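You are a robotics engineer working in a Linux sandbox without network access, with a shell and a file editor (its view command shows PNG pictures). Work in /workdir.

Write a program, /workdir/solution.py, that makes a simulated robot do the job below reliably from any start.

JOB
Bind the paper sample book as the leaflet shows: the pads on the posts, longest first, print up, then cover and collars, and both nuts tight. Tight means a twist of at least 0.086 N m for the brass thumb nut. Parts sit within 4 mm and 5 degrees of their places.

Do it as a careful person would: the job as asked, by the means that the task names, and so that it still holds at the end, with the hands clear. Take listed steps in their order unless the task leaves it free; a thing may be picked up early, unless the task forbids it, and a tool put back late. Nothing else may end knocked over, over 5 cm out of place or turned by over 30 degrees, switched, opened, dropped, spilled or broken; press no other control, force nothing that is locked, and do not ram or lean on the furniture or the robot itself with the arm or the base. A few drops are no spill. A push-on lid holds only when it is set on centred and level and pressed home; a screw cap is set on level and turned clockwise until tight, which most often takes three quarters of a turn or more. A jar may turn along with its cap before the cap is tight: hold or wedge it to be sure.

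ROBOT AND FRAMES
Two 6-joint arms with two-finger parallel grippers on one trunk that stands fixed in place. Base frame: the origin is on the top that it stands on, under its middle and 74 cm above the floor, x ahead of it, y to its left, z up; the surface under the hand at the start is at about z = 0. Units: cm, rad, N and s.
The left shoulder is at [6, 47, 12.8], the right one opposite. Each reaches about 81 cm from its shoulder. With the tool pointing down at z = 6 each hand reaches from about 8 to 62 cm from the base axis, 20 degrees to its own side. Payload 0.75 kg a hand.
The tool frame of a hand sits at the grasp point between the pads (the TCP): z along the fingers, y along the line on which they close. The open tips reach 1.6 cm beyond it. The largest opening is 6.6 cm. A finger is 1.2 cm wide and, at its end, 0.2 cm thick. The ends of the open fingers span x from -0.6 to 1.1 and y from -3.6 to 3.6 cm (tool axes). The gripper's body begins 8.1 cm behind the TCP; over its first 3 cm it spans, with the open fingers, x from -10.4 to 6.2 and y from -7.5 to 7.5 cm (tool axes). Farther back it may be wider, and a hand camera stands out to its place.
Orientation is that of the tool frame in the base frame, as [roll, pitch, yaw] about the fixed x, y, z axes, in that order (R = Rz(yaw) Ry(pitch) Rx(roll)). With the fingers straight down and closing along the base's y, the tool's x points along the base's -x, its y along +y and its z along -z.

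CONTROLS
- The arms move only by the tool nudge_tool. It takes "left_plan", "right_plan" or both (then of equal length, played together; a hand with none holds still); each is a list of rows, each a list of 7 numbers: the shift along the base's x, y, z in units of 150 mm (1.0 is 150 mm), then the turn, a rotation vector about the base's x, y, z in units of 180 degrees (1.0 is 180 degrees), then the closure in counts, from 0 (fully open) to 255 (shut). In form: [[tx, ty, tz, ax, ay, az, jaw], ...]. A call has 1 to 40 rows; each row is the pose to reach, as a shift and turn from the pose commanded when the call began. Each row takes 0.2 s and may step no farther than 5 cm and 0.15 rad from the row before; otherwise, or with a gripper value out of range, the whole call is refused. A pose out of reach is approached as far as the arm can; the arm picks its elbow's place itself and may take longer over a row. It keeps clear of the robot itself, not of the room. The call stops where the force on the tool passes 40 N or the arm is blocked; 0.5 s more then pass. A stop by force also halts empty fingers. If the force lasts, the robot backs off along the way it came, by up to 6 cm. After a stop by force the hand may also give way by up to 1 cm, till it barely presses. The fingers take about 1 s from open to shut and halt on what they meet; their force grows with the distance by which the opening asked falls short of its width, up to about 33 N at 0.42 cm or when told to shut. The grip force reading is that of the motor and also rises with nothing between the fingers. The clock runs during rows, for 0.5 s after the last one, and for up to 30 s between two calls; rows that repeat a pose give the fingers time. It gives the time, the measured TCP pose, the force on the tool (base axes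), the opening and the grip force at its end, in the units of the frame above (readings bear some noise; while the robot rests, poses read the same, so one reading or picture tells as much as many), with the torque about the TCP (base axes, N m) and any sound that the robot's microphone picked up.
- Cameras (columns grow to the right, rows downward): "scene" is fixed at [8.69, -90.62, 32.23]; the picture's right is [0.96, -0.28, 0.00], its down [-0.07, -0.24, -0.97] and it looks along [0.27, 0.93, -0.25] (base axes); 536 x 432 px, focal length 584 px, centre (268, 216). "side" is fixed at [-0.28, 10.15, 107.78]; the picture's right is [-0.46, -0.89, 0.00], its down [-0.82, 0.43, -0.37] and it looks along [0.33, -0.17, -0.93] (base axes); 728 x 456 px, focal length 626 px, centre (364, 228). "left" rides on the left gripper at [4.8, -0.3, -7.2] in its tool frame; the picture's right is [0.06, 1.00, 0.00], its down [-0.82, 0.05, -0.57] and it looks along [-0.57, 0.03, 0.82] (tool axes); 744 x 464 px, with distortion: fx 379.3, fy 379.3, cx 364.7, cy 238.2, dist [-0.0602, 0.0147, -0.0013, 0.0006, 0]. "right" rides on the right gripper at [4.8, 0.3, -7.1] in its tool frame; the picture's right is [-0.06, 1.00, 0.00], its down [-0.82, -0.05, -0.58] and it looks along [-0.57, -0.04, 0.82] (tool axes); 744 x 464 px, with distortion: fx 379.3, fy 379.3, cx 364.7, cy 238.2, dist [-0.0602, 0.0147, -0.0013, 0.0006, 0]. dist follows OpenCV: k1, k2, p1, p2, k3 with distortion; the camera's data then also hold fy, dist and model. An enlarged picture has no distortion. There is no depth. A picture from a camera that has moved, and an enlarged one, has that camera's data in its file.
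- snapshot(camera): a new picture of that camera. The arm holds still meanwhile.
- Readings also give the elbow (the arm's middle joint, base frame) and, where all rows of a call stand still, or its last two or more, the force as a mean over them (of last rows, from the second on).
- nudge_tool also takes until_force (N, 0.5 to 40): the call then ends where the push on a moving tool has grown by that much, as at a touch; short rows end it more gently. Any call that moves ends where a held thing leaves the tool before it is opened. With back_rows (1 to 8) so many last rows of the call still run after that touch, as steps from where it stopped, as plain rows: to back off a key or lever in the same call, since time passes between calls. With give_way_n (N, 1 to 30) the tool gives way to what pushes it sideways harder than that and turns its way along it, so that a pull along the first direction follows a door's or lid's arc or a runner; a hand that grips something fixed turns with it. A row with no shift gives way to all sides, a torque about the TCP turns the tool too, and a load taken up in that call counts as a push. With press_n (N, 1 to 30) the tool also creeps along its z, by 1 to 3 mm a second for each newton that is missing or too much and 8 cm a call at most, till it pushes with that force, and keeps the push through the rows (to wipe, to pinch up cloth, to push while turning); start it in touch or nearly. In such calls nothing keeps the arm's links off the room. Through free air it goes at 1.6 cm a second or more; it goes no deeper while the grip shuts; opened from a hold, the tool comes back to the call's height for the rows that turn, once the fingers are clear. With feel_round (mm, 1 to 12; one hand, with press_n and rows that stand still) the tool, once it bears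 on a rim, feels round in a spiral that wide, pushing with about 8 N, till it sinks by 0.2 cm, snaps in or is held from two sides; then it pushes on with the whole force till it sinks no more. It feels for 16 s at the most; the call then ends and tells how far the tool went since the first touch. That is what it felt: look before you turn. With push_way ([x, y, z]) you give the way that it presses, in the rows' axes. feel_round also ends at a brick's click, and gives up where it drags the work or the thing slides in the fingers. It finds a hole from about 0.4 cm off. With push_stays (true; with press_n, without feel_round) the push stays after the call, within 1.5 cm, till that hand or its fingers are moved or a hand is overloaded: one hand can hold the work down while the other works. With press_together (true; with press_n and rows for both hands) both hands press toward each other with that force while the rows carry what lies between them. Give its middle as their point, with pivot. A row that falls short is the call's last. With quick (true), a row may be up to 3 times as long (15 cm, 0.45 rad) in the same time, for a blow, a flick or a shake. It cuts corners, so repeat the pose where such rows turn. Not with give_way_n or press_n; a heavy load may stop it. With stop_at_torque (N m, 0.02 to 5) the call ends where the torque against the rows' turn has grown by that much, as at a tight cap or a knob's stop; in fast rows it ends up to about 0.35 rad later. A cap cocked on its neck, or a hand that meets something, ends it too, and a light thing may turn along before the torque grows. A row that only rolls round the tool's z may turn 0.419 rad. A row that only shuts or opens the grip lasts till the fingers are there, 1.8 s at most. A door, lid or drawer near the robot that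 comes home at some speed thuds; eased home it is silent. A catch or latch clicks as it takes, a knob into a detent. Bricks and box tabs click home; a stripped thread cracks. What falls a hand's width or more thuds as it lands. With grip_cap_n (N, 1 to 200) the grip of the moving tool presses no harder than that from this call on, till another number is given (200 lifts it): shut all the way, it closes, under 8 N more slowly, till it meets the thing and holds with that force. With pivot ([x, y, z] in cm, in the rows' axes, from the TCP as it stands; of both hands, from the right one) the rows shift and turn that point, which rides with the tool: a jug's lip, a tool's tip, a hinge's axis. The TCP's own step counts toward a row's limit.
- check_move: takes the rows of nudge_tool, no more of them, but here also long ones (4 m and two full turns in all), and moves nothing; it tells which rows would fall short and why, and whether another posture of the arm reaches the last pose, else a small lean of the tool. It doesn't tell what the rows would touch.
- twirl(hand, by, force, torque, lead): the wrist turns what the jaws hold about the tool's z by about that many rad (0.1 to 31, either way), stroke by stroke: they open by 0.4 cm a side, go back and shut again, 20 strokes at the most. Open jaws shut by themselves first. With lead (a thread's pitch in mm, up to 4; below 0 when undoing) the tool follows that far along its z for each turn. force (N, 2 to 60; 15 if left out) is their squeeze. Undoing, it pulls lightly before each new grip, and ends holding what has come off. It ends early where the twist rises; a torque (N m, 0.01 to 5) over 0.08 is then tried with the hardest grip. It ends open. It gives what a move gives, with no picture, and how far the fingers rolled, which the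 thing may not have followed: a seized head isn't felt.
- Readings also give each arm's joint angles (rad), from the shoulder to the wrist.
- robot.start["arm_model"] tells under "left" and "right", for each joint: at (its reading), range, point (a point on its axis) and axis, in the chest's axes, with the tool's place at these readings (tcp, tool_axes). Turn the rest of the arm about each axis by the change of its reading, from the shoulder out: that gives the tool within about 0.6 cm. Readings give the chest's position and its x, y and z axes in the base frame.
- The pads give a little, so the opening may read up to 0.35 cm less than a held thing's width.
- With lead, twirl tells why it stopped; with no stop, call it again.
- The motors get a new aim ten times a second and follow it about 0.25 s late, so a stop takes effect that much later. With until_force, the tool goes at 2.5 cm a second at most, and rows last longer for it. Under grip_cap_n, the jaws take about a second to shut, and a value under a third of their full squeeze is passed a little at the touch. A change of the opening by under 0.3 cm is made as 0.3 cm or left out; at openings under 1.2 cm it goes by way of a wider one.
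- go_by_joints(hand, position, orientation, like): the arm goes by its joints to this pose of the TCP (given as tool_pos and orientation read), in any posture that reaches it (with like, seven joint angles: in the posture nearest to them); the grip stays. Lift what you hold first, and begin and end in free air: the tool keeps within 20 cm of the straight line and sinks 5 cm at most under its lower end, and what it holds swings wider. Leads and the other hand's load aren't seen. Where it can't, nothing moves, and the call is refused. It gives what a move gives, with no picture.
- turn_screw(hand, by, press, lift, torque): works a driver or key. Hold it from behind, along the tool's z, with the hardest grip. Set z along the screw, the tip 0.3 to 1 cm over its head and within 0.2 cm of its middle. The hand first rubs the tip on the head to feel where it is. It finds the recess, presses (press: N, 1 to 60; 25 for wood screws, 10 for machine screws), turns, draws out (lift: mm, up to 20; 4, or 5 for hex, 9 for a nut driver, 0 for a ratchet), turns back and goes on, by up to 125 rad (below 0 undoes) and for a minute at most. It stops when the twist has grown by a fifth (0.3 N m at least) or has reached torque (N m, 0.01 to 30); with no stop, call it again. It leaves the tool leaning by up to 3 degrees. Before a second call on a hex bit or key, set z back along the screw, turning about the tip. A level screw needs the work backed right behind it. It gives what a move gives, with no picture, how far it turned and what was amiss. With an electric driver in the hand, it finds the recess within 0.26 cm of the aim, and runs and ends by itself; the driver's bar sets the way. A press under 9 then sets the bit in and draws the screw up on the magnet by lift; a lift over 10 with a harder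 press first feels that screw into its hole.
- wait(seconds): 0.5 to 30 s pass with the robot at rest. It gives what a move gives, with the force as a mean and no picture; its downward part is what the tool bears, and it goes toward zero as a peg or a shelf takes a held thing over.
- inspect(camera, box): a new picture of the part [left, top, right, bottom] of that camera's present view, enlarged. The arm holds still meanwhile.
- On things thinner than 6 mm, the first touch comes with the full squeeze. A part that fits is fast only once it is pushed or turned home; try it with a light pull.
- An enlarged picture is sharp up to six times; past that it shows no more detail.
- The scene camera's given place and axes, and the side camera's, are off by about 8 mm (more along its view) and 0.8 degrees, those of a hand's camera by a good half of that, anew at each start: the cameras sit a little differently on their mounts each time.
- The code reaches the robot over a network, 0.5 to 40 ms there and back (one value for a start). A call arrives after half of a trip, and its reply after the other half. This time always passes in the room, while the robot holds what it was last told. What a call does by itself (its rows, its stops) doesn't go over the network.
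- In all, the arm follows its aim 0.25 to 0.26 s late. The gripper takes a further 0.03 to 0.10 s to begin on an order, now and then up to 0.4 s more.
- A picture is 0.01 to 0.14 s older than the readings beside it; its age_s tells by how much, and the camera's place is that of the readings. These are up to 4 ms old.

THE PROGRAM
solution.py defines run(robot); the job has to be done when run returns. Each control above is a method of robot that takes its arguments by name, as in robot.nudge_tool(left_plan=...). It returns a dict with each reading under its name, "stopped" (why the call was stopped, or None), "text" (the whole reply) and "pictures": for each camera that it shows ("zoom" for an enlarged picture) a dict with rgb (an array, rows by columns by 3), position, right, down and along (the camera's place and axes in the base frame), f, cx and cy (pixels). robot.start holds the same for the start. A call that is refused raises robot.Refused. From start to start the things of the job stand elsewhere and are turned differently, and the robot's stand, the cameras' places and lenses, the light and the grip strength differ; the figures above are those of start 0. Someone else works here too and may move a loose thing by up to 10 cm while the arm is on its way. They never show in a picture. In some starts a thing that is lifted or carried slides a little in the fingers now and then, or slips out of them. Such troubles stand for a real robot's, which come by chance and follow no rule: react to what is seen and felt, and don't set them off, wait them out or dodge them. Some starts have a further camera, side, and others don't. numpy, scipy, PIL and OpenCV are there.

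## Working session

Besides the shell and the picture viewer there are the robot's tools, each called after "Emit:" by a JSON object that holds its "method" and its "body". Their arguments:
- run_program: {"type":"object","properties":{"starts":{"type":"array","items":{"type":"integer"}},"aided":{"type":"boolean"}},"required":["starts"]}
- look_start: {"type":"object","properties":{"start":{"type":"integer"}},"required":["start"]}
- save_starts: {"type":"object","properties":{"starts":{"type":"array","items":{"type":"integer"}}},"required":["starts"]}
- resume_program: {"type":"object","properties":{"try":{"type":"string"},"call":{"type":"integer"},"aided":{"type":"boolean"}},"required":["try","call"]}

Start 0 reads:
time: 0.0
left_tool_pos: [34.99, 5.52, 21.2]
left_orientation: [3.131, -0.007, -3.141]
left_wrist_force: [-1.0, 0.5, -0.7]
left_moment: [-0.03, -0.02, -0.02]
left_opening: 6.61
left_grip_force: 0.1
left_joint angles: [0.96, 0.592, 0.0, 0.75, 0.0, 1.813, 0.958]
left_elbow: [18.4, 29.31, 34.39]
right_tool_pos: [34.64, -37.64, 29.28]
right_orientation: [-3.138, -0.007, -3.138]
right_wrist_force: [0.2, -0.2, -0.3]
right_moment: [-0.01, -0.01, 0.02]
right_opening: 6.61
right_grip_force: 0.0
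right_joint angles: [0.318, -0.168, 0.0, 1.543, -0.002, 1.775, 0.312]
right_elbow: [6.8, -46.7, 43.41]
chest position: [0.01, 0.01, 12.79]
chest axes: [[1.0, 0.0004, 0.0], [-0.0004, 1.0, 0.0], [0.0, 0.0, 1.0]]
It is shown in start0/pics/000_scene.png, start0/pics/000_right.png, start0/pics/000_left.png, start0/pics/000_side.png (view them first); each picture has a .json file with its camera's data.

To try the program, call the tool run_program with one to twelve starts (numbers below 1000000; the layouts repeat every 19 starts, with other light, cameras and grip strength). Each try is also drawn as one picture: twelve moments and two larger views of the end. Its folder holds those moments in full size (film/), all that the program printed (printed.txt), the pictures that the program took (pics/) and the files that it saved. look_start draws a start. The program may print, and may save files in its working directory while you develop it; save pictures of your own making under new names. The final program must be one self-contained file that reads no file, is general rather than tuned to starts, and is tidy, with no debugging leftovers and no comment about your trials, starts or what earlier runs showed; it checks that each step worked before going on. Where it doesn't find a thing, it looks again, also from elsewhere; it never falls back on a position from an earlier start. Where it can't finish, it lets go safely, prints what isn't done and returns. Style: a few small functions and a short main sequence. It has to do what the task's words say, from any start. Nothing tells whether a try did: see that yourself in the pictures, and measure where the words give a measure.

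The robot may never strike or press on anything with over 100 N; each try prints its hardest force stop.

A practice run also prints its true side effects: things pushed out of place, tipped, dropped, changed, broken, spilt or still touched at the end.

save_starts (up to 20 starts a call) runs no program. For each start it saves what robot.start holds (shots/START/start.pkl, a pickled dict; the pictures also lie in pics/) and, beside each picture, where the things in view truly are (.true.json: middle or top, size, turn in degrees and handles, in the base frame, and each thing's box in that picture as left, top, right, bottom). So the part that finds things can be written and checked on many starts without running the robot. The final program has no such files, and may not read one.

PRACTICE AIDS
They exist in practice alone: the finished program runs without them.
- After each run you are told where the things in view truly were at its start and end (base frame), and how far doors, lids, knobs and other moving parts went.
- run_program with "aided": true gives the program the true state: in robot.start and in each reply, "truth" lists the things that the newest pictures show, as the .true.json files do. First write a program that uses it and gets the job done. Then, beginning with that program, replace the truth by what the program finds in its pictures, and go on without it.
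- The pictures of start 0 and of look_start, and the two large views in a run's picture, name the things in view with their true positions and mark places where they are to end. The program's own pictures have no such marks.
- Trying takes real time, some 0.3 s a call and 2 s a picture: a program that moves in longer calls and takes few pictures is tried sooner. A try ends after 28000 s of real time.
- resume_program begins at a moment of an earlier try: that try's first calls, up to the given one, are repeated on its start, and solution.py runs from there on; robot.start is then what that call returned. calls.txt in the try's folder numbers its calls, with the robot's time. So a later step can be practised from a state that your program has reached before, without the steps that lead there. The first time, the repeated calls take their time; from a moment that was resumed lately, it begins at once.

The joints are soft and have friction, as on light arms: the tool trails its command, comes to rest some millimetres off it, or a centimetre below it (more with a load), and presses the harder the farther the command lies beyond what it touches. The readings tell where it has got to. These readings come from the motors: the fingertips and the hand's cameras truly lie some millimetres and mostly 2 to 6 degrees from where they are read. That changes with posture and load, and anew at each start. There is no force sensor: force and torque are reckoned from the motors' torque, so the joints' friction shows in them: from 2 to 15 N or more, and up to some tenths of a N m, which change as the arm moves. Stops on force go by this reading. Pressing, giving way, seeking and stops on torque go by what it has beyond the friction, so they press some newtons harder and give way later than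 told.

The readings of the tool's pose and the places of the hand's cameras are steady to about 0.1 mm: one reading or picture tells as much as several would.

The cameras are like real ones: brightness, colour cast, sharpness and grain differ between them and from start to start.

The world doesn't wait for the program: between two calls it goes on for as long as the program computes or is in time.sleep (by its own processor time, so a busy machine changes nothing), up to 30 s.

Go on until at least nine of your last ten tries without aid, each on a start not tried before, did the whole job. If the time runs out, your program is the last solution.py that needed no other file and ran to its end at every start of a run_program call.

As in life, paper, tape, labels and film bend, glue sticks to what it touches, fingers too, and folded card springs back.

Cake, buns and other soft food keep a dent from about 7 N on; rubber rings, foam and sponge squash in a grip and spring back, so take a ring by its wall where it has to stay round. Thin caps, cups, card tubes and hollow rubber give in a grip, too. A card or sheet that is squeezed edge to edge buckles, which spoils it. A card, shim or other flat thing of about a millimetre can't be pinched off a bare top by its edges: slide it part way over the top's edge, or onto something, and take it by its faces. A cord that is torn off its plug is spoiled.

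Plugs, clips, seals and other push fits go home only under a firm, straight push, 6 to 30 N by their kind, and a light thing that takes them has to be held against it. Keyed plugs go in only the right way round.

```bash
cd /workdir; ls -laR . | head -50; for f in start0/pics/*.json; do echo $f; cat $f; echo; done; nproc; free -g; python3 -c "import cv2, scipy, numpy; print(cv2.__version__, scipy.__version__, numpy.__version__)"
```

```text
.:
total 16
drwxr-xr-x  4 agent agent 4096 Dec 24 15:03 .
drwxr-xr-x 22 root  root  4096 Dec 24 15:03 ..
drwxr-xr-x  2 agent agent 4096 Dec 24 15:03 pics
drwxr-xr-x  3 agent agent 4096 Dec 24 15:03 start0

./pics:
total 8
drwxr-xr-x 2 agent agent 4096 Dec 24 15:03 .
drwxr-xr-x 4 agent agent 4096 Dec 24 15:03 ..

./start0:
total 12
drwxr-xr-x 3 agent agent 4096 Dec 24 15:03 .
drwxr-xr-x 4 agent agent 4096 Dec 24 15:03 ..
drwxr-xr-x 2 agent agent 4096 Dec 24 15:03 pics

./start0/pics:
total 1784
drwxr-xr-x 2 agent agent   4096 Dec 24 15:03 .
drwxr-xr-x 3 agent agent   4096 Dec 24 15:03 ..
-rw-r--r-- 1 agent agent    273 Jan  1  1970 000_left.json
-rw-r--r-- 1 agent agent 432905 Jan  1  1970 000_left.png
-rw-r--r-- 1 agent agent    275 Jan  1  1970 000_right.json
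-rw-r--r-- 1 agent agent 359988 Jan  1  1970 000_right.png
-rw-r--r-- 1 agent agent    193 Jan  1  1970 000_scene.json
-rw-r--r-- 1 agent agent 423006 Jan  1  1970 000_scene.png
-rw-r--r-- 1 agent agent    196 Jan  1  1970 000_side.json
-rw-r--r-- 1 agent agent 578309 Jan  1  1970 000_side.png
start0/pics/000_left.json
{"position": [30.36, 5.17, 28.39], "right": [-0.0583, 0.9983, 0.0118], "down": [0.8211, 0.0413, 0.5693], "along": [0.5677, 0.0429, -0.8221], "f": 379.3, "cx": 364.7, "cy": 238.2, "fy": 379.3, "dist": [-0.0602, 0.0147, -0.0013, 0.0006, 0], "model": "radial", "age_s": 0.018}
start0/pics/000_right.json
{"position": [29.82, -37.39, 36.42], "right": [0.0574, 0.9984, -0.0044], "down": [0.8204, -0.0446, 0.57], "along": [0.5689, -0.0363, -0.8216], "f": 379.3, "cx": 364.7, "cy": 238.2, "fy": 379.3, "dist": [-0.0602, 0.0147, -0.0013, 0.0006, 0], "model": "radial", "age_s": 0.025}
start0/pics/000_scene.json
{"position": [8.69, -90.62, 32.23], "right": [0.9599, -0.2803, 0.0], "down": [-0.07, -0.2396, -0.9683], "along": [0.2715, 0.9295, -0.2496], "f": 583.6, "cx": 268.0, "cy": 216.0, "age_s": 0.035}
start0/pics/000_side.json
{"position": [-0.28, 10.15, 107.78], "right": [-0.4638, -0.8859, 0.0], "down": [-0.8234, 0.4311, -0.369], "along": [0.3269, -0.1711, -0.9294], "f": 626.4, "cx": 364.0, "cy": 228.0, "age_s": 0.021}
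2
               total        used        free      shared  buff/cache   available
Mem:               3           0           3           0           0           3
Swap:              0           0           0
4.12.0 1.16.1 2.3.5
```

View /workdir/start0/pics/000_scene.png

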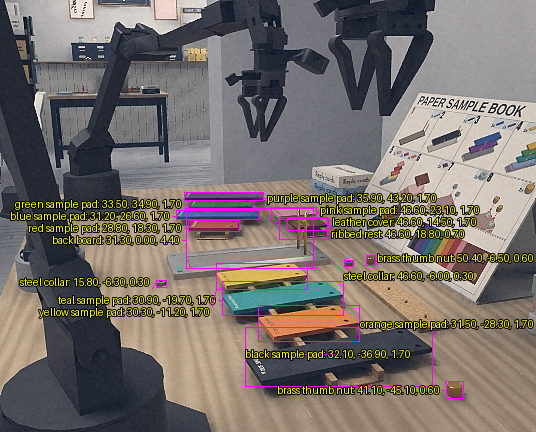

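View /workdir/start0/pics/000_right.png

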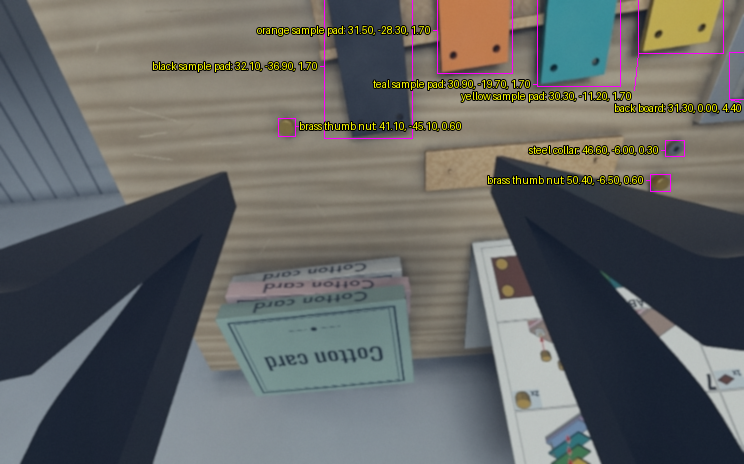

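View /workdir/start0/pics/000_left.png

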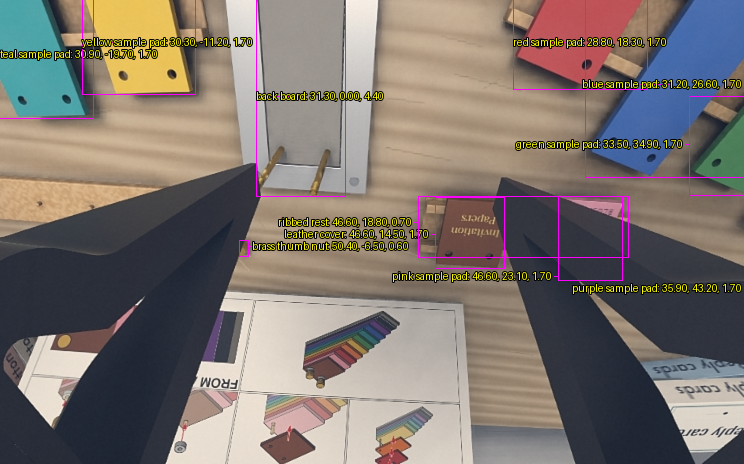

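View /workdir/start0/pics/000_side.png

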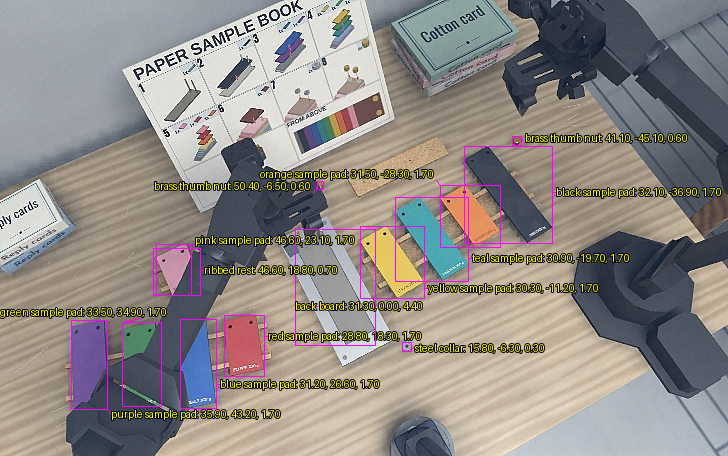

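Emit:
{"method": "save_starts", "body": {"starts": [0,1,2,3,4,5,6,7,8,9,10,11,12,13,14,15,16,17,18]}}

```text
shots/0: start.pkl, pics/000_scene.true.json, pics/000_right.true.json, pics/000_left.true.json, pics/000_side.true.json
shots/1: start.pkl, pics/000_scene.true.json, pics/000_right.true.json, pics/000_left.true.json, pics/000_side.true.json
shots/2: start.pkl, pics/000_scene.true.json, pics/000_right.true.json, pics/000_left.true.json, pics/000_side.true.json
shots/3: start.pkl, pics/000_scene.true.json, pics/000_right.true.json, pics/000_left.true.json, pics/000_side.true.json
shots/4: start.pkl, pics/000_scene.true.json, pics/000_right.true.json, pics/000_left.true.json, pics/000_side.true.json
shots/5: start.pkl, pics/000_scene.true.json, pics/000_right.true.json, pics/000_left.true.json, pics/000_side.true.json
shots/6: start.pkl, pics/000_scene.true.json, pics/000_right.true.json, pics/000_left.true.json, pics/000_side.true.json
shots/7: start.pkl, pics/000_scene.true.json, pics/000_right.true.json, pics/000_left.true.json, pics/000_side.true.json
shots/8: start.pkl, pics/000_scene.true.json, pics/000_right.true.json, pics/000_left.true.json, pics/000_side.true.json
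shots/9: start.pkl, pics/000_scene.true.json, pics/000_right.true.json, pics/000_left.true.json, pics/000_side.true.json
shots/10: start.pkl, pics/000_scene.true.json, pics/000_right.true.json, pics/000_left.true.json, pics/000_side.true.json
shots/11: start.pkl, pics/000_scene.true.json, pics/000_right.true.json, pics/000_left.true.json, pics/000_side.true.json
shots/12: start.pkl, pics/000_scene.true.json, pics/000_right.true.json, pics/000_left.true.json, pics/000_side.true.json
shots/13: start.pkl, pics/000_scene.true.json, pics/000_right.true.json, pics/000_left.true.json, pics/000_side.true.json
shots/14: start.pkl, pics/000_scene.true.json, pics/000_right.true.json, pics/000_left.true.json, pics/000_side.true.json
shots/15: start.pkl, pics/000_scene.true.json, pics/000_right.true.json, pics/000_left.true.json, pics/000_side.true.json
shots/16: start.pkl, pics/000_scene.true.json, pics/000_right.true.json, pics/000_left.true.json, pics/000_side.true.json
shots/17: start.pkl, pics/000_scene.true.json, pics/000_right.true.json, pics/000_left.true.json, pics/000_side.true.json
shots/18: start.pkl, pics/000_scene.true.json, pics/000_right.true.json, pics/000_left.true.json, pics/000_side.true.json
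```

Emit:
{"method": "look_start", "body": {"start": 1}}

```text
time: 0.0
left_tool_pos: [34.28, 9.14, 25.51]
left_orientation: [3.131, -0.007, 3.141]
left_wrist_force: [1.5, 0.0, -0.5]
left_moment: [0.0, 0.0, -0.02]
left_opening: 6.6
left_grip_force: 0.0
left_joint angles: [0.929, 0.464, 0.0, 0.819, 0.0, 1.871, 0.929]
left_elbow: [17.2, 32.0, 37.0]
right_tool_pos: [32.79, -13.34, 21.34]
right_orientation: [-3.132, -0.007, -3.14]
right_wrist_force: [0.9, -0.6, 0.1]
right_moment: [0.04, -0.05, 0.0]
right_opening: 6.6
right_grip_force: 0.1
right_joint angles: [0.899, 0.253, 0.0, 1.285, 0.0, 1.616, 0.897]
right_elbow: [14.31, -36.62, 40.29]
chest position: [0.01, 0.01, 12.79]
chest axes: [[1.0, 0.0, 0.0], [0.0, 1.0, 0.0], [0.0, 0.0, 1.0]]
pictures: runs/002_start1/pics/000_scene.png, runs/002_start1/pics/000_right.png, runs/002_start1/pics/000_left.png, runs/002_start1/pics/000_side.png
```

```bash
cd /workdir; ls shots/0 shots/0/pics; cat shots/0/pics/000_side.true.json; echo; python3 -c "
import pickle,pprint
s=pickle.load(open('shots/0/start.pkl','rb'))
for k,v in s.items():
    if k=='pictures':
        for c,p in v.items(): print(c,{a:(b if a!='rgb' else b.shape) for a,b in p.items()})
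    else: print(k, ':'); pprint.pprint(v)
"
```

```text
shots/0:
pics
start.pkl

shots/0/pics:
000_left.json
000_left.png
000_left.true.json
000_right.json
000_right.png
000_right.true.json
000_scene.json
000_scene.png
000_scene.true.json
000_side.json
000_side.png
000_side.true.json
{"time_s": 0.0, "things": [{"name": "black sample pad", "centre": [32.1, -36.9, 1.7], "size": [5.6, 20.0, 0.6], "yaw": -86.0, "tilt": 0, "foot_top_z": [1.4, 2.0], "box": [464, 146, 552, 243]}, {"name": "purple sample pad", "centre": [35.9, 43.2, 1.7], "size": [5.6, 18.5, 0.6], "yaw": -106.0, "tilt": 0, "foot_top_z": [1.4, 2.0], "box": [71, 320, 107, 409]}, {"name": "blue sample pad", "centre": [31.2, 26.6, 1.7], "size": [5.6, 17.0, 0.6], "yaw": -106.0, "tilt": 0, "foot_top_z": [1.4, 2.0], "box": [180, 319, 216, 408]}, {"name": "teal sample pad", "centre": [30.9, -19.7, 1.7], "size": [5.6, 15.5, 0.6], "yaw": -86.0, "tilt": 0, "foot_top_z": [1.4, 2.0], "box": [395, 197, 468, 281]}, {"name": "green sample pad", "centre": [33.5, 34.9, 1.7], "size": [5.6, 14.0, 0.6], "yaw": -106.0, "tilt": 0, "foot_top_z": [1.4, 2.0], "box": [122, 322, 161, 406]}, {"name": "yellow sample pad", "centre": [30.3, -11.2, 1.7], "size": [5.6, 12.5, 0.6], "yaw": -86.0, "tilt": 0, "foot_top_z": [1.4, 2.0], "box": [360, 226, 424, 298]}, {"name": "orange sample pad", "centre": [31.5, -28.3, 1.7], "size": [5.6, 11.0, 0.6], "yaw": -86.0, "tilt": 0, "foot_top_z": [1.4, 2.0], "box": [440, 185, 500, 247]}, {"name": "red sample pad", "centre": [28.8, 18.3, 1.7], "size": [5.6, 9.5, 0.6], "yaw": -106.0, "tilt": 0, "foot_top_z": [1.4, 2.0], "box": [224, 315, 264, 376]}, {"name": "pink sample pad", "centre": [46.6, 23.1, 1.7], "size": [5.6, 8.0, 0.6], "yaw": -90.0, "tilt": 0, "foot_top_z": [1.4, 2.0], "box": [156, 244, 191, 295]},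 {"name": "leather cover", "centre": [46.6, 14.5, 1.7], "size": [5.6, 6.5, 0.5], "yaw": -90.0, "tilt": 0, "foot_top_z": [1.4, 1.9]}, {"name": "steel collar", "centre": [46.6, -6.0, 0.3], "size": [1.5, 1.5, 0.6], "yaw": -32.0, "tilt": 0, "foot_top_z": [0.0, 0.6]}, {"name": "steel collar", "centre": [15.8, -6.3, 0.3], "size": [1.5, 1.5, 0.6], "yaw": -169.0, "tilt": 0, "foot_top_z": [0.0, 0.6], "box": [402, 342, 411, 351]}, {"name": "brass thumb nut", "centre": [50.4, -6.5, 0.6], "size": [1.5, 1.5, 1.2], "yaw": -52.0, "tilt": 0, "foot_top_z": [0.0, 1.2], "box": [317, 181, 323, 189]}, {"name": "brass thumb nut", "centre": [41.1, -45.1, 0.6], "size": [1.5, 1.5, 1.2], "yaw": -133.0, "tilt": 0, "foot_top_z": [0.0, 1.2], "box": [512, 136, 521, 145]}, {"name": "back board", "centre": [31.3, 0.0, 4.4], "size": [5.6, 20.8, 7.9], "yaw": -90.0, "tilt": 0, "foot_top_z": [0.4, 8.3], "box": [295, 229, 375, 345]}, {"name": "ribbed rest", "centre": [46.6, 18.8, 0.7], "size": [17.2, 5.2, 1.4], "yaw": -90.0, "tilt": 0, "foot_top_z": [0.0, 1.4], "box": [153, 248, 200, 295]}]}
stopped :
None
text :
('time: 0.0\n'
 'left_tool_pos: [34.99, 5.52, 21.2]\n'
 'left_orientation: [3.131, -0.007, -3.141]\n'
 'left_wrist_force: [-1.0, 0.5, -0.7]\n'
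 'left_moment: [-0.03, -0.02, -0.02]\n'
 'left_opening: 6.61\n'
 'left_grip_force: 0.1\n'
 'left_joint angles: [0.96, 0.592, 0.0, 0.75, 0.0, 1.813, 0.958]\n'
 'left_elbow: [18.4, 29.31, 34.39]\n'
 'right_tool_pos: [34.64, -37.64, 29.28]\n'
 'right_orientation: [-3.138, -0.007, -3.138]\n'
 'right_wrist_force: [0.2, -0.2, -0.3]\n'
 'right_moment: [-0.01, -0.01, 0.02]\n'
 'right_opening: 6.61\n'
 'right_grip_force: 0.0\n'
 'right_joint angles: [0.318, -0.168, 0.0, 1.543, -0.002, 1.775, 0.312]\n'
 'right_elbow: [6.8, -46.7, 43.41]\n'
 'chest position: [0.01, 0.01, 12.79]\n'
 'chest axes: [[1.0, 0.0004, 0.0], [-0.0004, 1.0, 0.0], [0.0, 0.0, 1.0]]')
time :
0.0
left_tool_pos :
[34.99, 5.52, 21.2]
left_orientation :
[3.131, -0.007, -3.141]
left_wrist_force :
[-1.0, 0.5, -0.7]
left_moment :
[-0.03, -0.02, -0.02]
left_opening :
6.61
left_grip_force :
0.1
left_joint angles :
[0.96, 0.592, 0.0, 0.75, 0.0, 1.813, 0.958]
left_elbow :
[18.4, 29.31, 34.39]
right_tool_pos :
[34.64, -37.64, 29.28]
right_orientation :
[-3.138, -0.007, -3.138]
right_wrist_force :
[0.2, -0.2, -0.3]
right_moment :
[-0.01, -0.01, 0.02]
right_opening :
6.61
right_grip_force :
0.0
right_joint angles :
[0.318, -0.168, 0.0, 1.543, -0.002, 1.775, 0.312]
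right_elbow :
[6.8, -46.7, 43.41]
chest position :
[0.01, 0.01, 12.79]
chest axes :
[[1.0, 0.0004, 0.0], [-0.0004, 1.0, 0.0], [0.0, 0.0, 1.0]]
scene {'position': array([  8.69, -90.62,  32.23]), 'right': array([ 0.9599, -0.2803,  0.    ]), 'down': array([-0.07  , -0.2396, -0.9683]), 'along': array([ 0.2715,  0.9295, -0.2496]), 'f': 583.6, 'cx': 268.0, 'cy': 216.0, 'age_s': 0.035, 'rgb': (432, 536, 3)}
right {'position': array([ 29.82, -37.39,  36.42]), 'right': array([ 0.0574,  0.9984, -0.0044]), 'down': array([ 0.8204, -0.0446,  0.57  ]), 'along': array([ 0.5689, -0.0363, -0.8216]), 'f': 379.3, 'cx': 364.7, 'cy': 238.2, 'fy': 379.3, 'dist': array([-0.0602,  0.0147, -0.0013,  0.0006,  0.    ]), 'model': 'radial', 'age_s': 0.025, 'rgb': (464, 744, 3)}
left {'position': array([30.36,  5.17, 28.39]), 'right': array([-0.0583,  0.9983,  0.0118]), 'down': array([0.8211, 0.0413, 0.5693]), 'along': array([ 0.5677,  0.0429, -0.8221]), 'f': 379.3, 'cx': 364.7, 'cy': 238.2, 'fy': 379.3, 'dist': array([-0.0602,  0.0147, -0.0013,  0.0006,  0.    ]), 'model': 'radial', 'age_s': 0.018, 'rgb': (464, 744, 3)}
side {'position': array([ -0.28,  10.15, 107.78]), 'right': array([-0.4638, -0.8859,  0.    ]), 'down': array([-0.8234,  0.4311, -0.369 ]), 'along': array([ 0.3269, -0.1711, -0.9294]), 'f': 626.4, 'cx': 364.0, 'cy': 228.0, 'age_s': 0.021, 'rgb': (456, 728, 3)}
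arm_model :
{'left': {'at': [0.96028, 0.59132, 0.0, 0.75102, 0.00035, 1.81322, 0.95906],
          'axis': [[0.0, 0.0, -1.0],
                   [0.8194, 0.5732, 0.0],
                   [0.0, 0.0, 0.0],
                   [0.8194, 0.5732, 0.0],
                   [-0.5583, 0.7981, -0.2264],
                   [0.8194, 0.5732, -0.0004],
                   [0.0083, -0.0112, 0.9999]],
          'point': [[6.0, 47.0, -4.8],
                    [6.0, 47.0, 0.0],
                    [6.0, 47.0, 0.0],
                    [18.42, 29.25, 21.59],
                    [29.59, 13.28, 26.12],
                    [35.17, 5.3, 28.38],
                    [35.08, 5.42, 17.91]],
          'range': [[-3.05433, 3.05433],
                    [-1.81514, 1.22173],
                    [0.0, 0.0],
                    [0.03491, 3.10669],
                    [-3.05433, 3.05433],
                    [-1.8326, 2.19911],
                    [-3.05433, 3.05433]],
          'slides': [False, False, False, False, False, False, False],
          'tcp': [35.01, 5.53, 8.41],
          'tool_axes': [[-1.0, 0.0006, 0.0075],
                        [0.0006, 0.9999, 0.0112],
                        [-0.0075, 0.0112, -0.9999]]},
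 'right': {'at': [0.31713, -0.16825, 0.0, 1.5427, -0.00192, 1.77535, 0.31329],
           'axis': [[0.0, 0.0, 1.0],
                    [-0.3119, 0.9501, 0.0],
                    [0.0, 0.0, 0.0],
                    [-0.3119, 0.9501, 0.0],
                    [0.9319, 0.3059, 0.1952],
                    [-0.3115, 0.9502, -0.0018],
                    [-0.0072, -0.0043, -1.0]],
           'point': [[6.0, -47.0, -4.8],
                     [6.0, -47.0, 0.0],
                     [6.0, -47.0, 0.0],
                     [6.8, -46.74, 30.58],
                     [25.44, -40.62, 34.48],
                     [34.76, -37.56, 36.43],
                     [34.68, -37.6, 25.96]],
           'range': [[-3.05433, 3.05433],
                     [-1.81514, 1.22173],
                     [0.0, 0.0],
                     [0.03491, 3.10669],
                     [-3.05433, 3.05433],
                     [-1.8326, 2.19911],
                     [-3.05433, 3.05433]],
           'slides': [False, False, False, False, False, False, False],
           'tcp': [34.62, -37.65, 16.46],
           'tool_axes': [[-1.0, -0.0027, 0.0064],
                         [-0.0028, 1.0, -0.0042],
                         [-0.0064, -0.0043, -1.0]]}}
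```

View /workdir/runs/002_start1/pics/000_side.png

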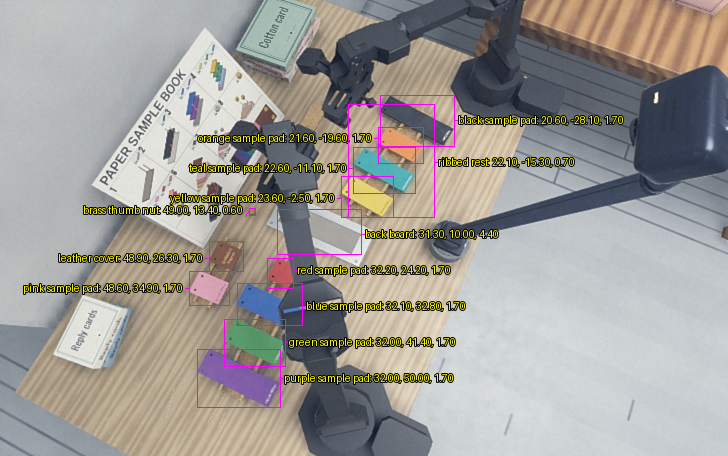

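```bash
cd /workdir; cat > tab.py <<'E'
import json,glob,pickle,numpy as np
for s in range(19):
    T={}
    for f in sorted(glob.glob(f'shots/{s}/pics/*.true.json')):
        for t in json.load(open(f))['things']:
            T[(t['name'],tuple(t['centre']))]=t
    st=pickle.load(open(f'shots/{s}/start.pkl','rb'))
    print('==',s,list(st['pictures']),st['left_tool_pos'],st['right_tool_pos'],'scene',st['pictures']['scene']['position'], 'side',st['pictures'].get('side',{}).get('position'), st['chest position'])
    print('  '+'; '.join(f"{k[0].replace(' sample pad','')} {k[1][0]},{k[1][1]} {t['yaw']:.0f}"+(f" tilt{t['tilt']}" if t['tilt'] else '') for k,t in sorted(T.items())))
E
python3 tab.py
```

```text
== 0 ['scene', 'right', 'left', 'side'] [34.99, 5.52, 21.2] [34.64, -37.64, 29.28] scene [  8.69 -90.62  32.23] side [ -0.28  10.15 107.78] [0.01, 0.01, 12.79]
  back board 31.3,0.0 -90; black 32.1,-36.9 -86; blue 31.2,26.6 -106; brass thumb nut 41.1,-45.1 -133; brass thumb nut 50.4,-6.5 -52; green 33.5,34.9 -106; leather cover 46.6,14.5 -90; orange 31.5,-28.3 -86; pink 46.6,23.1 -90; purple 35.9,43.2 -106; red 28.8,18.3 -106; ribbed rest 46.6,18.8 -90; steel collar 15.8,-6.3 -169; steel collar 46.6,-6.0 -32; teal 30.9,-19.7 -86; yellow 30.3,-11.2 -86
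== 1 ['scene', 'right', 'left', 'side'] [34.28, 9.14, 25.51] [32.79, -13.34, 21.34] scene [ 10.15 -77.49  42.84] side [  7.46  32.76 106.11] [0.01, 0.01, 12.79]
  back board 31.3,10.0 -90; black 20.6,-28.1 -97; blue 32.1,32.8 -90; brass thumb nut 43.5,-26.0 104; brass thumb nut 49.0,13.4 18; green 32.0,41.4 -90; leather cover 48.9,26.3 -88; orange 21.6,-19.6 -97; pink 48.6,34.9 -88; purple 32.0,50.0 -90; red 32.2,24.2 -90; ribbed rest 22.1,-15.3 -97; steel collar 33.7,17.2 -4; steel collar 34.2,-6.7 -125; teal 22.6,-11.1 -97; yellow 23.6,-2.5 -97
== 2 ['scene', 'right', 'left', 'side'] [35.19, 4.24, 21.19] [28.72, -20.8, 29.84] scene [-32.79 -53.56  55.54] side [  7.73  18.72 110.65] [0.01, 0.0, 12.82]
  back board 31.3,10.0 -90; black 25.1,-32.0 -109; blue 32.4,36.6 -97; brass thumb nut 29.7,0.6 -164; brass thumb nut 44.9,-21.1 88 tilt90; green 33.5,45.2 -97; leather cover 47.4,25.7 -92; orange 27.9,-23.8 -109; pink 47.7,34.3 -92; purple 34.5,53.7 -97; red 31.3,28.1 -97; ribbed rest 29.2,-19.8 -109; steel collar 20.1,3.0 -12 tilt180; steel collar 43.0,0.6 -57; teal 30.6,-15.7 -109; yellow 33.3,-7.5 -109
== 3 ['scene', 'right', 'left', 'side'] [34.58, 7.75, 21.23] [37.24, -19.05, 21.38] scene [  0.67 100.25  42.7 ] side [ -9.39  20.96 104.46] [-0.0, 0.01, 12.8]
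  back board 31.3,10.0 -90; black 23.1,-26.9 -87; blue 30.1,36.5 -108; brass thumb nut 39.3,-8.9 8; brass thumb nut 47.4,5.6 -34; green 32.8,44.7 -108; leather cover 48.0,23.9 -98; orange 22.7,-18.3 -87; peg board 47.0,-12.0 -90; pink 49.1,32.5 -98; purple 35.5,52.8 -108; red 27.5,28.3 -108; steel collar 22.2,19.7 120; steel collar 39.2,-30.7 83; teal 22.3,-9.7 -87; yellow 21.9,-1.1 -87
== 4 ['scene', 'right', 'left', 'side'] [39.64, 47.07, 25.62] [26.46, -38.01, 26.03] scene [ -5.6  -92.3   53.38] side [ -7.83  -8.09 112.3 ] [-0.01, -0.01, 12.81]
  black 30.4,-48.9 -93; blue 27.3,13.9 -81; brass thumb nut 21.2,-22.5 53; brass thumb nut 40.6,-38.4 -167; green 25.9,22.3 -81; leather cover 42.4,15.5 -126; orange 30.9,-40.3 -93; peg board 47.0,-32.0 -90; pink 47.5,22.5 -126; purple 24.5,30.8 -81; red 28.7,5.4 -81; ribbed rest 31.1,-36.0 -93; steel collar 43.7,-1.2 -132; steel collar 50.6,-53.8 -6; teal 31.3,-31.7 -93; yellow 31.8,-23.1 -93
== 5 ['scene', 'right', 'left', 'side'] [32.66, 13.83, 26.71] [32.19, -14.79, 21.32] scene [ 12.08 -84.02  35.78] side [ -5.04  33.42 143.14] [-0.0, 0.0, 12.8]
  black 27.6,-28.5 -79; blue 28.2,34.8 -91; brass thumb nut 48.7,13.7 -32; brass thumb nut 50.8,-23.9 81; green 28.4,43.4 -91; leather cover 44.0,23.0 -100; orange 25.9,-20.1 -79; peg board 47.0,-12.0 -90; pink 45.5,31.4 -100; purple 28.6,52.0 -91; red 27.9,26.2 -91; ribbed rest 25.1,-15.9 -79; steel collar 45.9,-35.0 -146; steel collar 54.8,-16.3 153; teal 24.3,-11.6 -79; yellow 22.7,-3.2 -79
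== 6 ['scene', 'right', 'left', 'side'] [33.88, 10.25, 21.28] [32.06, -15.1, 21.34] scene [65.21 92.61 35.56] side [  6.85  26.24 107.12] [-0.0, -0.0, 12.81]
  back board 31.3,10.0 -90; black 29.2,-27.1 -65; blue 26.5,33.4 -97; brass thumb nut 48.7,7.9 -162; brass thumb nut 49.1,-10.1 -40; green 27.5,41.9 -97; leather cover 49.6,20.7 -57; orange 25.5,-19.3 -65; pink 44.9,27.9 -57; purple 28.5,50.5 -97; red 25.4,24.9 -97; ribbed rest 23.7,-15.4 -65; steel collar 38.6,-10.6 171; steel collar 38.6,-0.1 6; teal 21.9,-11.5 -65; yellow 18.3,-3.7 -65
== 7 ['scene', 'right', 'left', 'side'] [29.05, -0.63, 21.12] [32.16, -34.87, 31.35] scene [  24.61 -104.08   45.27] side [-25.84  88.06  87.41] [0.02, 0.01, 12.79]
  back board 31.3,-10.0 -90; black 28.2,-51.5 -98; blue 19.2,13.1 -76; brass thumb nut 41.3,-26.2 -142; brass thumb nut 51.8,-23.4 -60; green 17.2,21.5 -76; leather cover 42.3,8.6 -107; orange 29.4,-43.0 -98; pink 44.9,16.8 -107; purple 15.2,29.8 -76; red 21.2,4.8 -76; ribbed rest 43.6,12.7 -107; steel collar 21.1,-25.4 -178; steel collar 52.8,-28.6 144; teal 30.5,-34.5 -98; yellow 31.7,-26.0 -98
== 8 ['scene', 'right', 'left', 'side'] [29.01, -0.22, 21.14] [27.79, -31.33, 32.31] scene [-10.33 -89.66  52.86] side [  1.58   5.39 105.4 ] [0.0, 0.01, 12.8]
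  back board 31.3,-10.0 -90; black 26.2,-52.3 -103; blue 27.5,12.0 -89; brass thumb nut 40.2,-18.0 -42; brass thumb nut 40.9,-37.3 61; green 27.3,20.6 -89; leather cover 43.9,8.1 -114; orange 28.1,-43.9 -103; pink 47.4,16.0 -114; purple 27.2,29.2 -89; red 27.6,3.4 -89; ribbed rest 27.4,16.3 -89; steel collar 35.0,-2.2 -100; steel collar 55.2,-40.3 179; teal 30.0,-35.5 -103; yellow 31.9,-27.1 -103
== 9 ['scene', 'right', 'left', 'side'] [34.78, 6.81, 21.14] [31.68, -27.32, 33.22] scene [ -3.36 -75.91  42.35] side [ 32.71 -11.04 109.19] [0.0, 0.01, 12.8]
  back board 31.3,10.0 -90; black 24.9,-29.6 -97; blue 25.5,30.8 -88; brass thumb nut 32.9,3.3 54; brass thumb nut 43.0,-25.5 -162; green 25.2,39.4 -88; leather cover 44.2,27.2 -102; orange 25.9,-21.1 -97; peg board 47.0,-12.0 -90; pink 45.9,35.6 -102; purple 24.8,48.0 -88; red 25.8,22.3 -88; steel collar 38.1,-31.3 58; steel collar 48.5,7.7 -34; teal 26.9,-12.5 -97; yellow 27.9,-4.0 -97
== 10 ['scene', 'right', 'left', 'side'] [39.62, 46.95, 24.0] [30.91, -32.95, 24.49] scene [ 12.69 -93.09  44.96] side [ 11.09  -0.6  113.05] [-0.01, -0.0, 12.81]
  black 29.7,-47.5 -92; blue 27.1,21.3 -85; brass thumb nut 23.7,-12.4 -66; brass thumb nut 50.4,-10.3 -175; green 26.3,29.8 -85; leather cover 45.2,15.4 -106; orange 30.0,-38.9 -92; peg board 47.0,-27.0 -90; pink 47.5,23.7 -106; purple 25.6,38.4 -85; red 27.8,12.7 -85; ribbed rest 30.2,-34.6 -92; steel collar 38.5,8.2 -104; steel collar 48.2,-1.9 160; teal 30.3,-30.3 -92; yellow 30.6,-21.7 -92
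== 11 ['scene', 'right', 'left', 'side'] [35.22, 4.09, 21.16] [30.98, -28.17, 32.28] scene [  0.12 -75.73  34.74] side [  9.79  -4.39 106.84] [-0.01, 0.0, 12.8]
  back board 31.3,10.0 -90; black 26.8,-29.0 -104; blue 30.0,33.4 -86; brass thumb nut 41.8,-23.5 -178; brass thumb nut 47.5,5.5 -68; green 29.4,42.0 -86; leather cover 49.2,24.1 -74; orange 28.9,-20.6 -104; peg board 47.0,-12.0 -90; pink 46.9,32.3 -74; purple 28.7,50.6 -86; red 30.7,24.8 -86; steel collar 46.4,-30.0 -79; steel collar 51.9,-17.5 12; teal 31.0,-12.3 -104; yellow 33.2,-4.0 -104
== 12 ['scene', 'right', 'left', 'side'] [35.19, 4.17, 21.13] [30.7, -17.7, 28.91] scene [-22.76 -65.7   43.48] side [ 20.73  30.53 146.77] [-0.0, -0.0, 12.81]
  back board 31.3,10.0 -90; black 24.6,-27.1 -104; blue 29.2,33.5 -104; brass thumb nut 47.8,9.9 -141; brass thumb nut 51.9,-25.4 143; green 31.3,41.9 -104; leather cover 44.2,28.2 -95; orange 26.7,-18.7 -104; peg board 47.0,-12.0 -90; pink 44.9,36.8 -95; purple 33.4,50.2 -104; red 27.1,25.2 -104; steel collar 46.1,1.6 104; steel collar 48.7,-30.1 -28; teal 28.8,-10.4 -104; yellow 30.9,-2.1 -104
== 13 ['scene', 'right', 'left', 'side'] [28.22, 6.82, 27.01] [29.24, -20.06, 30.07] scene [-28.43 -61.34  50.34] side [  7.91  11.08 111.08] [-0.01, 0.0, 12.8]
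  back board 31.3,10.0 -90; black 17.9,-29.0 -102; blue 20.9,32.2 -104; brass thumb nut 33.9,-17.3 -140; brass thumb nut 36.8,-23.1 -117; green 22.9,40.5 -104; leather cover 44.5,30.7 -110; orange 19.7,-20.6 -102; pink 47.5,38.8 -110; purple 25.0,48.9 -104; red 18.9,23.8 -104; ribbed rest 20.6,-16.4 -102; steel collar 45.4,20.6 37; steel collar 55.1,-24.0 -133; teal 21.4,-12.2 -102; yellow 23.2,-3.8 -102
== 14 ['scene', 'right', 'left', 'side'] [28.99, 1.67, 21.16] [33.07, -40.69, 31.09] scene [  3.38 -82.37  52.06] side [-18.97   0.84 135.77] [-0.01, 0.0, 12.8]
  back board 31.3,0.0 -90; black 27.5,-39.7 -96; blue 29.1,20.4 -72; brass thumb nut 27.3,-7.4 -165 tilt180; brass thumb nut 35.0,-6.6 114; green 26.5,28.6 -72; leather cover 43.9,12.1 -95; orange 28.5,-31.2 -96; pink 44.6,20.7 -95; purple 23.9,36.8 -72; red 31.7,12.2 -72; ribbed rest 44.3,16.4 -95; steel collar 43.1,-8.8 44; steel collar 52.1,6.3 34; teal 29.4,-22.6 -96; yellow 30.3,-14.1 -96
== 15 ['scene', 'right', 'left', 'side'] [39.62, 46.95, 25.21] [37.77, -45.58, 25.66] scene [  2.6  -88.39  37.39] side [ 28.44  -8.41 112.28] [0.01, -0.0, 12.8]
  black 29.9,-42.5 -98; blue 20.2,21.5 -109; brass thumb nut 20.5,-28.6 115; brass thumb nut 40.0,-32.4 32; card stock pack 66.0,-45.0 -87; green 23.0,29.7 -109; leather cover 40.6,16.3 -97; orange 31.1,-34.0 -98; pink 41.7,24.8 -97; purple 25.8,37.8 -109; red 17.3,13.4 -109; ribbed rest 31.7,-29.7 -98; steel collar 48.4,0.6 144; steel collar 53.5,-36.6 -66; teal 32.3,-25.5 -98; yellow 33.5,-17.0 -98
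== 16 ['scene', 'right', 'left', 'side'] [32.67, 13.78, 21.36] [31.1, -16.96, 23.48] scene [-9.00e-02  9.45e+01  3.99e+01] side [ -7.75 -13.07 139.67] [-0.01, 0.01, 12.81]
  back board 31.3,10.0 -90; black 24.6,-32.5 -98; blue 20.3,31.2 -102; brass thumb nut 32.6,21.0 -113; brass thumb nut 49.1,11.4 179; green 22.0,39.6 -102; leather cover 48.6,33.6 -52; orange 25.8,-24.0 -98; pink 43.3,40.5 -52; purple 23.7,48.1 -102; red 18.6,22.8 -102; ribbed rest 26.3,-19.7 -98; steel collar 29.0,0.7 0; steel collar 36.2,19.3 177; teal 26.9,-15.5 -98; yellow 28.1,-7.0 -98
== 17 ['scene', 'right', 'left', 'side'] [39.6, 47.09, 25.0] [30.03, -35.48, 25.55] scene [  6.41 -96.43  42.37] side [ 40.79  -3.69 116.29] [0.02, -0.02, 12.83]
  black 30.8,-51.5 -93; blue 22.1,14.8 -93; brass thumb nut 17.5,-20.2 -106; brass thumb nut 52.2,1.2 -108; green 22.6,23.4 -93; leather cover 40.2,13.1 -71; orange 31.2,-42.9 -93; peg board 47.0,-32.0 -90; pink 37.5,21.3 -71; purple 23.1,32.0 -93; red 21.6,6.2 -93; ribbed rest 31.4,-38.6 -93; steel collar 26.7,-1.7 -157; steel collar 51.0,-9.1 -11; teal 31.6,-34.3 -93; yellow 32.0,-25.7 -93
== 18 ['scene', 'right', 'left', 'side'] [39.68, 47.08, 27.76] [32.88, -40.81, 28.18] scene [-31.15  66.7   47.34] side [ 48.36   2.42 115.71] [-0.01, -0.0, 12.78]
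  black 32.8,-53.6 -91; blue 18.9,13.1 -88; brass thumb nut 16.0,-37.6 24; brass thumb nut 34.9,6.0 164; green 18.6,21.7 -88; leather cover 48.2,14.8 -61; orange 32.9,-45.0 -91; peg board 47.0,-32.0 -90; pink 44.0,22.3 -61; purple 18.2,30.3 -88; red 19.2,4.5 -88; ribbed rest 32.9,-40.7 -91; steel collar 49.4,1.0 -153; steel collar 52.5,-21.9 114; teal 33.0,-36.4 -91; yellow 33.1,-27.8 -91
```

Emit:
{"method": "save_starts", "body": {"starts": [19,21,33,40,52,100,101,102,103,104,1005,1006,1007,20008,20009,500010,500011,900012,900013,999999]}}

```text
shots/19: start.pkl, pics/000_scene.true.json, pics/000_right.true.json, pics/000_left.true.json, pics/000_side.true.json
shots/21: start.pkl, pics/000_scene.true.json, pics/000_right.true.json, pics/000_left.true.json, pics/000_side.true.json
shots/33: start.pkl, pics/000_scene.true.json, pics/000_right.true.json, pics/000_left.true.json, pics/000_side.true.json
shots/40: start.pkl, pics/000_scene.true.json, pics/000_right.true.json, pics/000_left.true.json, pics/000_side.true.json
shots/52: start.pkl, pics/000_scene.true.json, pics/000_right.true.json, pics/000_left.true.json, pics/000_side.true.json
shots/100: start.pkl, pics/000_scene.true.json, pics/000_right.true.json, pics/000_left.true.json, pics/000_side.true.json
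shots/101: start.pkl, pics/000_scene.true.json, pics/000_right.true.json, pics/000_left.true.json, pics/000_side.true.json
shots/102: start.pkl, pics/000_scene.true.json, pics/000_right.true.json, pics/000_left.true.json, pics/000_side.true.json
shots/103: start.pkl, pics/000_scene.true.json, pics/000_right.true.json, pics/000_left.true.json, pics/000_side.true.json
shots/104: start.pkl, pics/000_scene.true.json, pics/000_right.true.json, pics/000_left.true.json, pics/000_side.true.json
shots/1005: start.pkl, pics/000_scene.true.json, pics/000_right.true.json, pics/000_left.true.json, pics/000_side.true.json
shots/1006: start.pkl, pics/000_scene.true.json, pics/000_right.true.json, pics/000_left.true.json, pics/000_side.true.json
shots/1007: start.pkl, pics/000_scene.true.json, pics/000_right.true.json, pics/000_left.true.json, pics/000_side.true.json
shots/20008: start.pkl, pics/000_scene.true.json, pics/000_right.true.json, pics/000_left.true.json, pics/000_side.true.json
shots/20009: start.pkl, pics/000_scene.true.json, pics/000_right.true.json, pics/000_left.true.json, pics/000_side.true.json
shots/500010: start.pkl, pics/000_scene.true.json, pics/000_right.true.json, pics/000_left.true.json, pics/000_side.true.json
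shots/500011: start.pkl, pics/000_scene.true.json, pics/000_right.true.json, pics/000_left.true.json, pics/000_side.true.json
shots/900012: start.pkl, pics/000_scene.true.json, pics/000_right.true.json, pics/000_left.true.json, pics/000_side.true.json
shots/900013: start.pkl, pics/000_scene.true.json, pics/000_right.true.json, pics/000_left.true.json, pics/000_side.true.json
shots/999999: start.pkl, pics/000_scene.true.json, pics/000_right.true.json, pics/000_left.true.json, pics/000_side.true.json
```

```bash
cd /workdir; python3 -c "
import cv2,numpy as np
ims=[cv2.resize(cv2.imread(f'shots/{s}/pics/000_side.png'),(728,456)) for s in (2,3,4,5,6,7)]
cv2.imwrite('v.png',np.vstack([np.hstack(ims[i:i+2]) for i in (0,2,4)]))
"; cat shots/2/pics/000_right.true.json | python3 -m json.tool | head -80; grep -h -o '{"name": "peg board[^}]*}' shots/3/pics/*.true.json
```

```text
{
    "time_s": 0.0,
    "things": [
        {
            "name": "black sample pad",
            "centre": [
                25.1,
                -32.0,
                1.7
            ],
            "size": [
                5.6,
                20.0,
                0.6
            ],
            "yaw": -109.0,
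            "tilt": 0,
            "foot_top_z": [
                1.4,
                2.0
            ],
            "box": [
                158,
                -8,
                252,
                144
            ]
        },
        {
            "name": "purple sample pad",
            "centre": [
                34.5,
                53.7,
                1.7
            ],
            "size": [
                5.6,
                18.5,
                0.6
            ],
            "yaw": -97.0,
            "tilt": 0,
            "foot_top_z": [
                1.4,
                2.0
            ]
        },
        {
            "name": "blue sample pad",
            "centre": [
                32.4,
                36.6,
                1.7
            ],
            "size": [
                5.6,
                17.0,
                0.6
            ],
            "yaw": -97.0,
            "tilt": 0,
            "foot_top_z": [
                1.4,
                2.0
            ]
        },
        {
            "name": "teal sample pad",
            "centre": [
                30.6,
                -15.7,
                1.7
            ],
            "size": [
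                5.6,
                15.5,
                0.6
            ],
            "yaw": -109.0,
            "tilt": 0,
{"name": "peg board", "centre": [47.0, -12.0, 0.7], "size": [20.0, 4.4, 1.3], "yaw": -90.0, "tilt": 0, "foot_top_z": [0.0, 1.3], "box": [106, 190, 234, 239]}
{"name": "peg board", "centre": [47.0, -12.0, 0.7], "size": [20.0, 4.4, 1.3], "yaw": -90.0, "tilt": 0, "foot_top_z": [0.0, 1.3], "box": [362, 141, 624, 211]}
{"name": "peg board", "centre": [47.0, -12.0, 0.7], "size": [20.0, 4.4, 1.3], "yaw": -90.0, "tilt": 0, "foot_top_z": [0.0, 1.3], "box": [196, 142, 250, 177]}
{"name": "peg board", "centre": [47.0, -12.0, 0.7], "size": [20.0, 4.4, 1.3], "yaw": -90.0, "tilt": 0, "foot_top_z": [0.0, 1.3], "box": [359, 124, 450, 176]}
```

View /workdir/v.png

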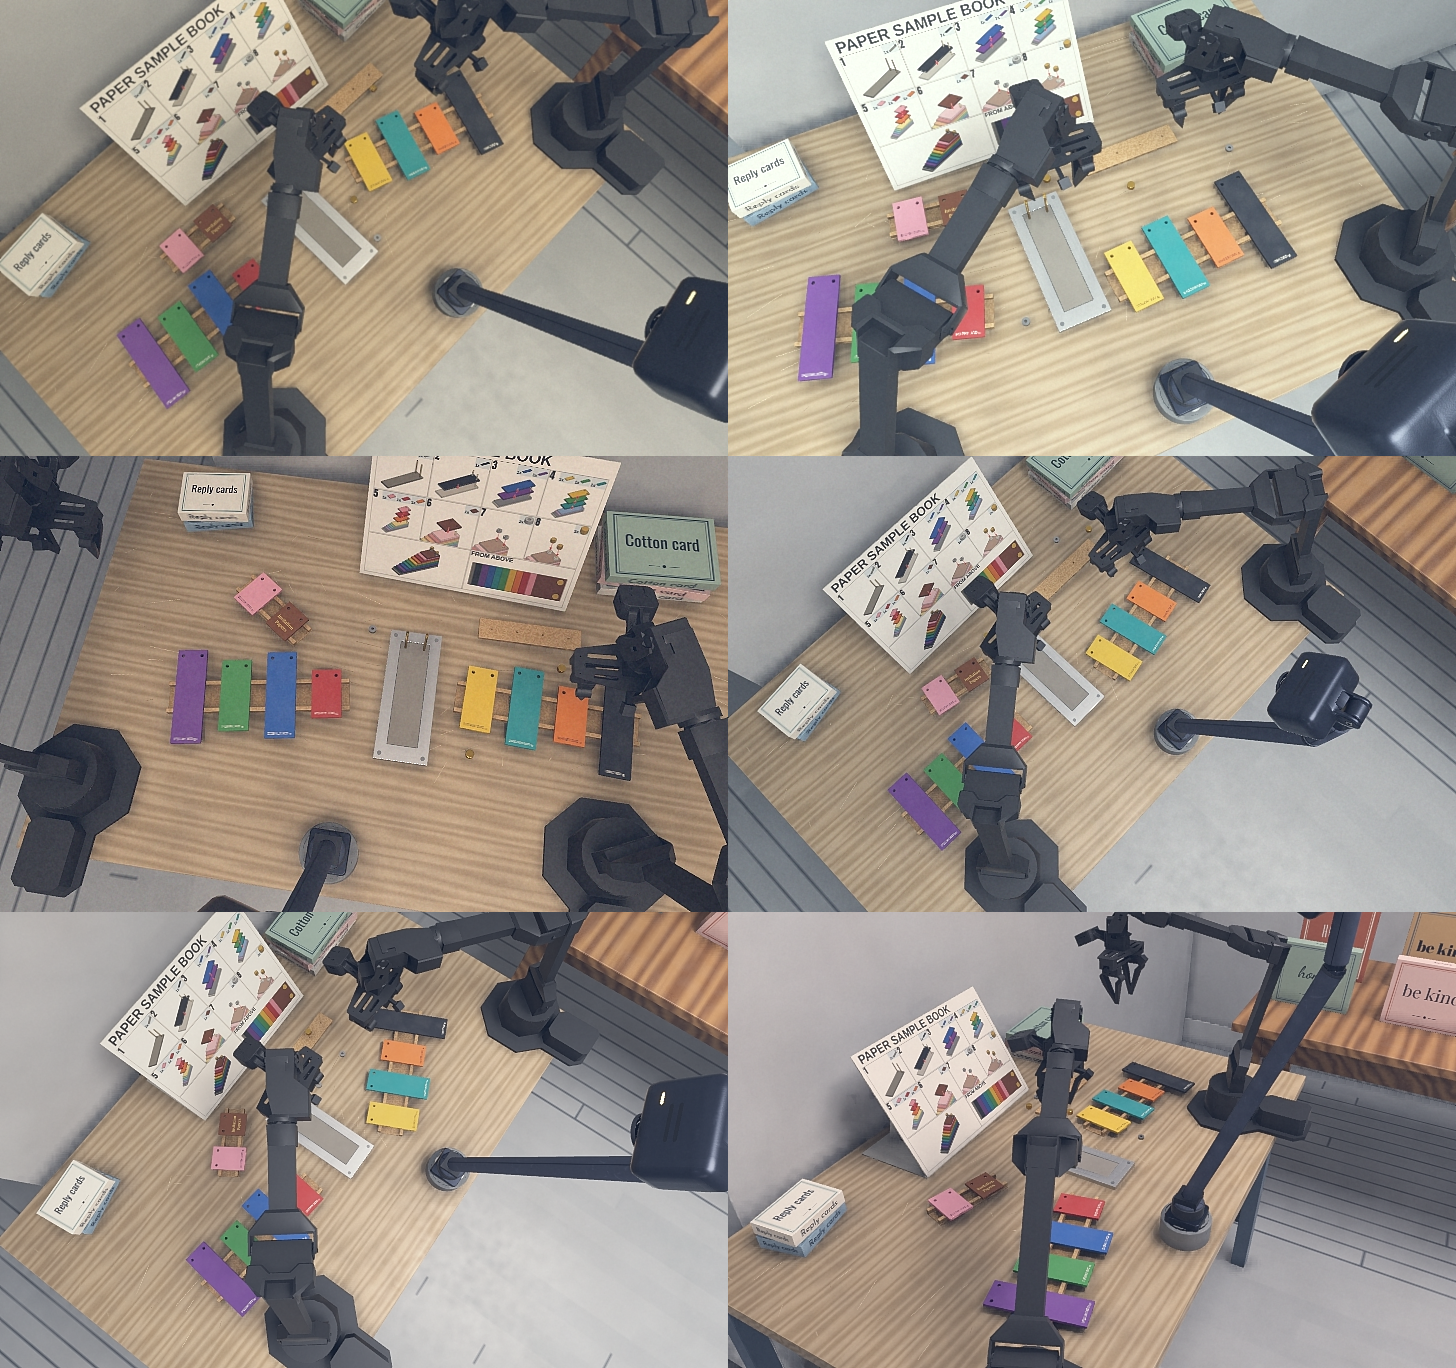

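```bash
cd /workdir; cat > solution.py <<'E'
import numpy as np
from scipy.spatial.transform import Rotation as Ro
def run(robot):
    r=robot.start
    print(r.get('truth'))
    for cam,box in [('side',[355,0,625,160]),('side',[355,0,490,85]),('side',[480,0,625,85]),('side',[355,70,490,155]),('side',[470,70,615,160]),('side',[360,160,480,235]),('side',[470,150,600,230]),('side',[220,105,330,195])]:
        q=robot.inspect(camera=cam,box=box)
        p=q['pictures']['zoom']
        print({k:(v if k!='rgb' else v.shape) for k,v in p.items()}, q.get('time'), list(q))
    print(q['text'])
    q=robot.inspect(camera='scene',box=[200,150,400,300])
    q=robot.snapshot(camera='right')
    print(q['text'],list(q))
    q=robot.nudge_tool(right_plan=[[0,0.25*i,0,0,0,0,0] for i in range(1,8)])
    print(q['text'],list(q),list(q['pictures']))
    q=robot.inspect(camera='right',box=[250,50,500,250])
    print(q['text'],list(q))
    p=q['pictures']['zoom']
    print({k:(v if k!='rgb' else v.shape) for k,v in p.items()})
    q=robot.wait(seconds=0.5)
    print(q['text'],list(q))
    print(robot.check_move(right_plan=[[0,0,-1,0,0,0,0],[2,2,-1,0,0,0,0]]))
    print([a for a in dir(robot)])
E
```

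```text
(no output)
```

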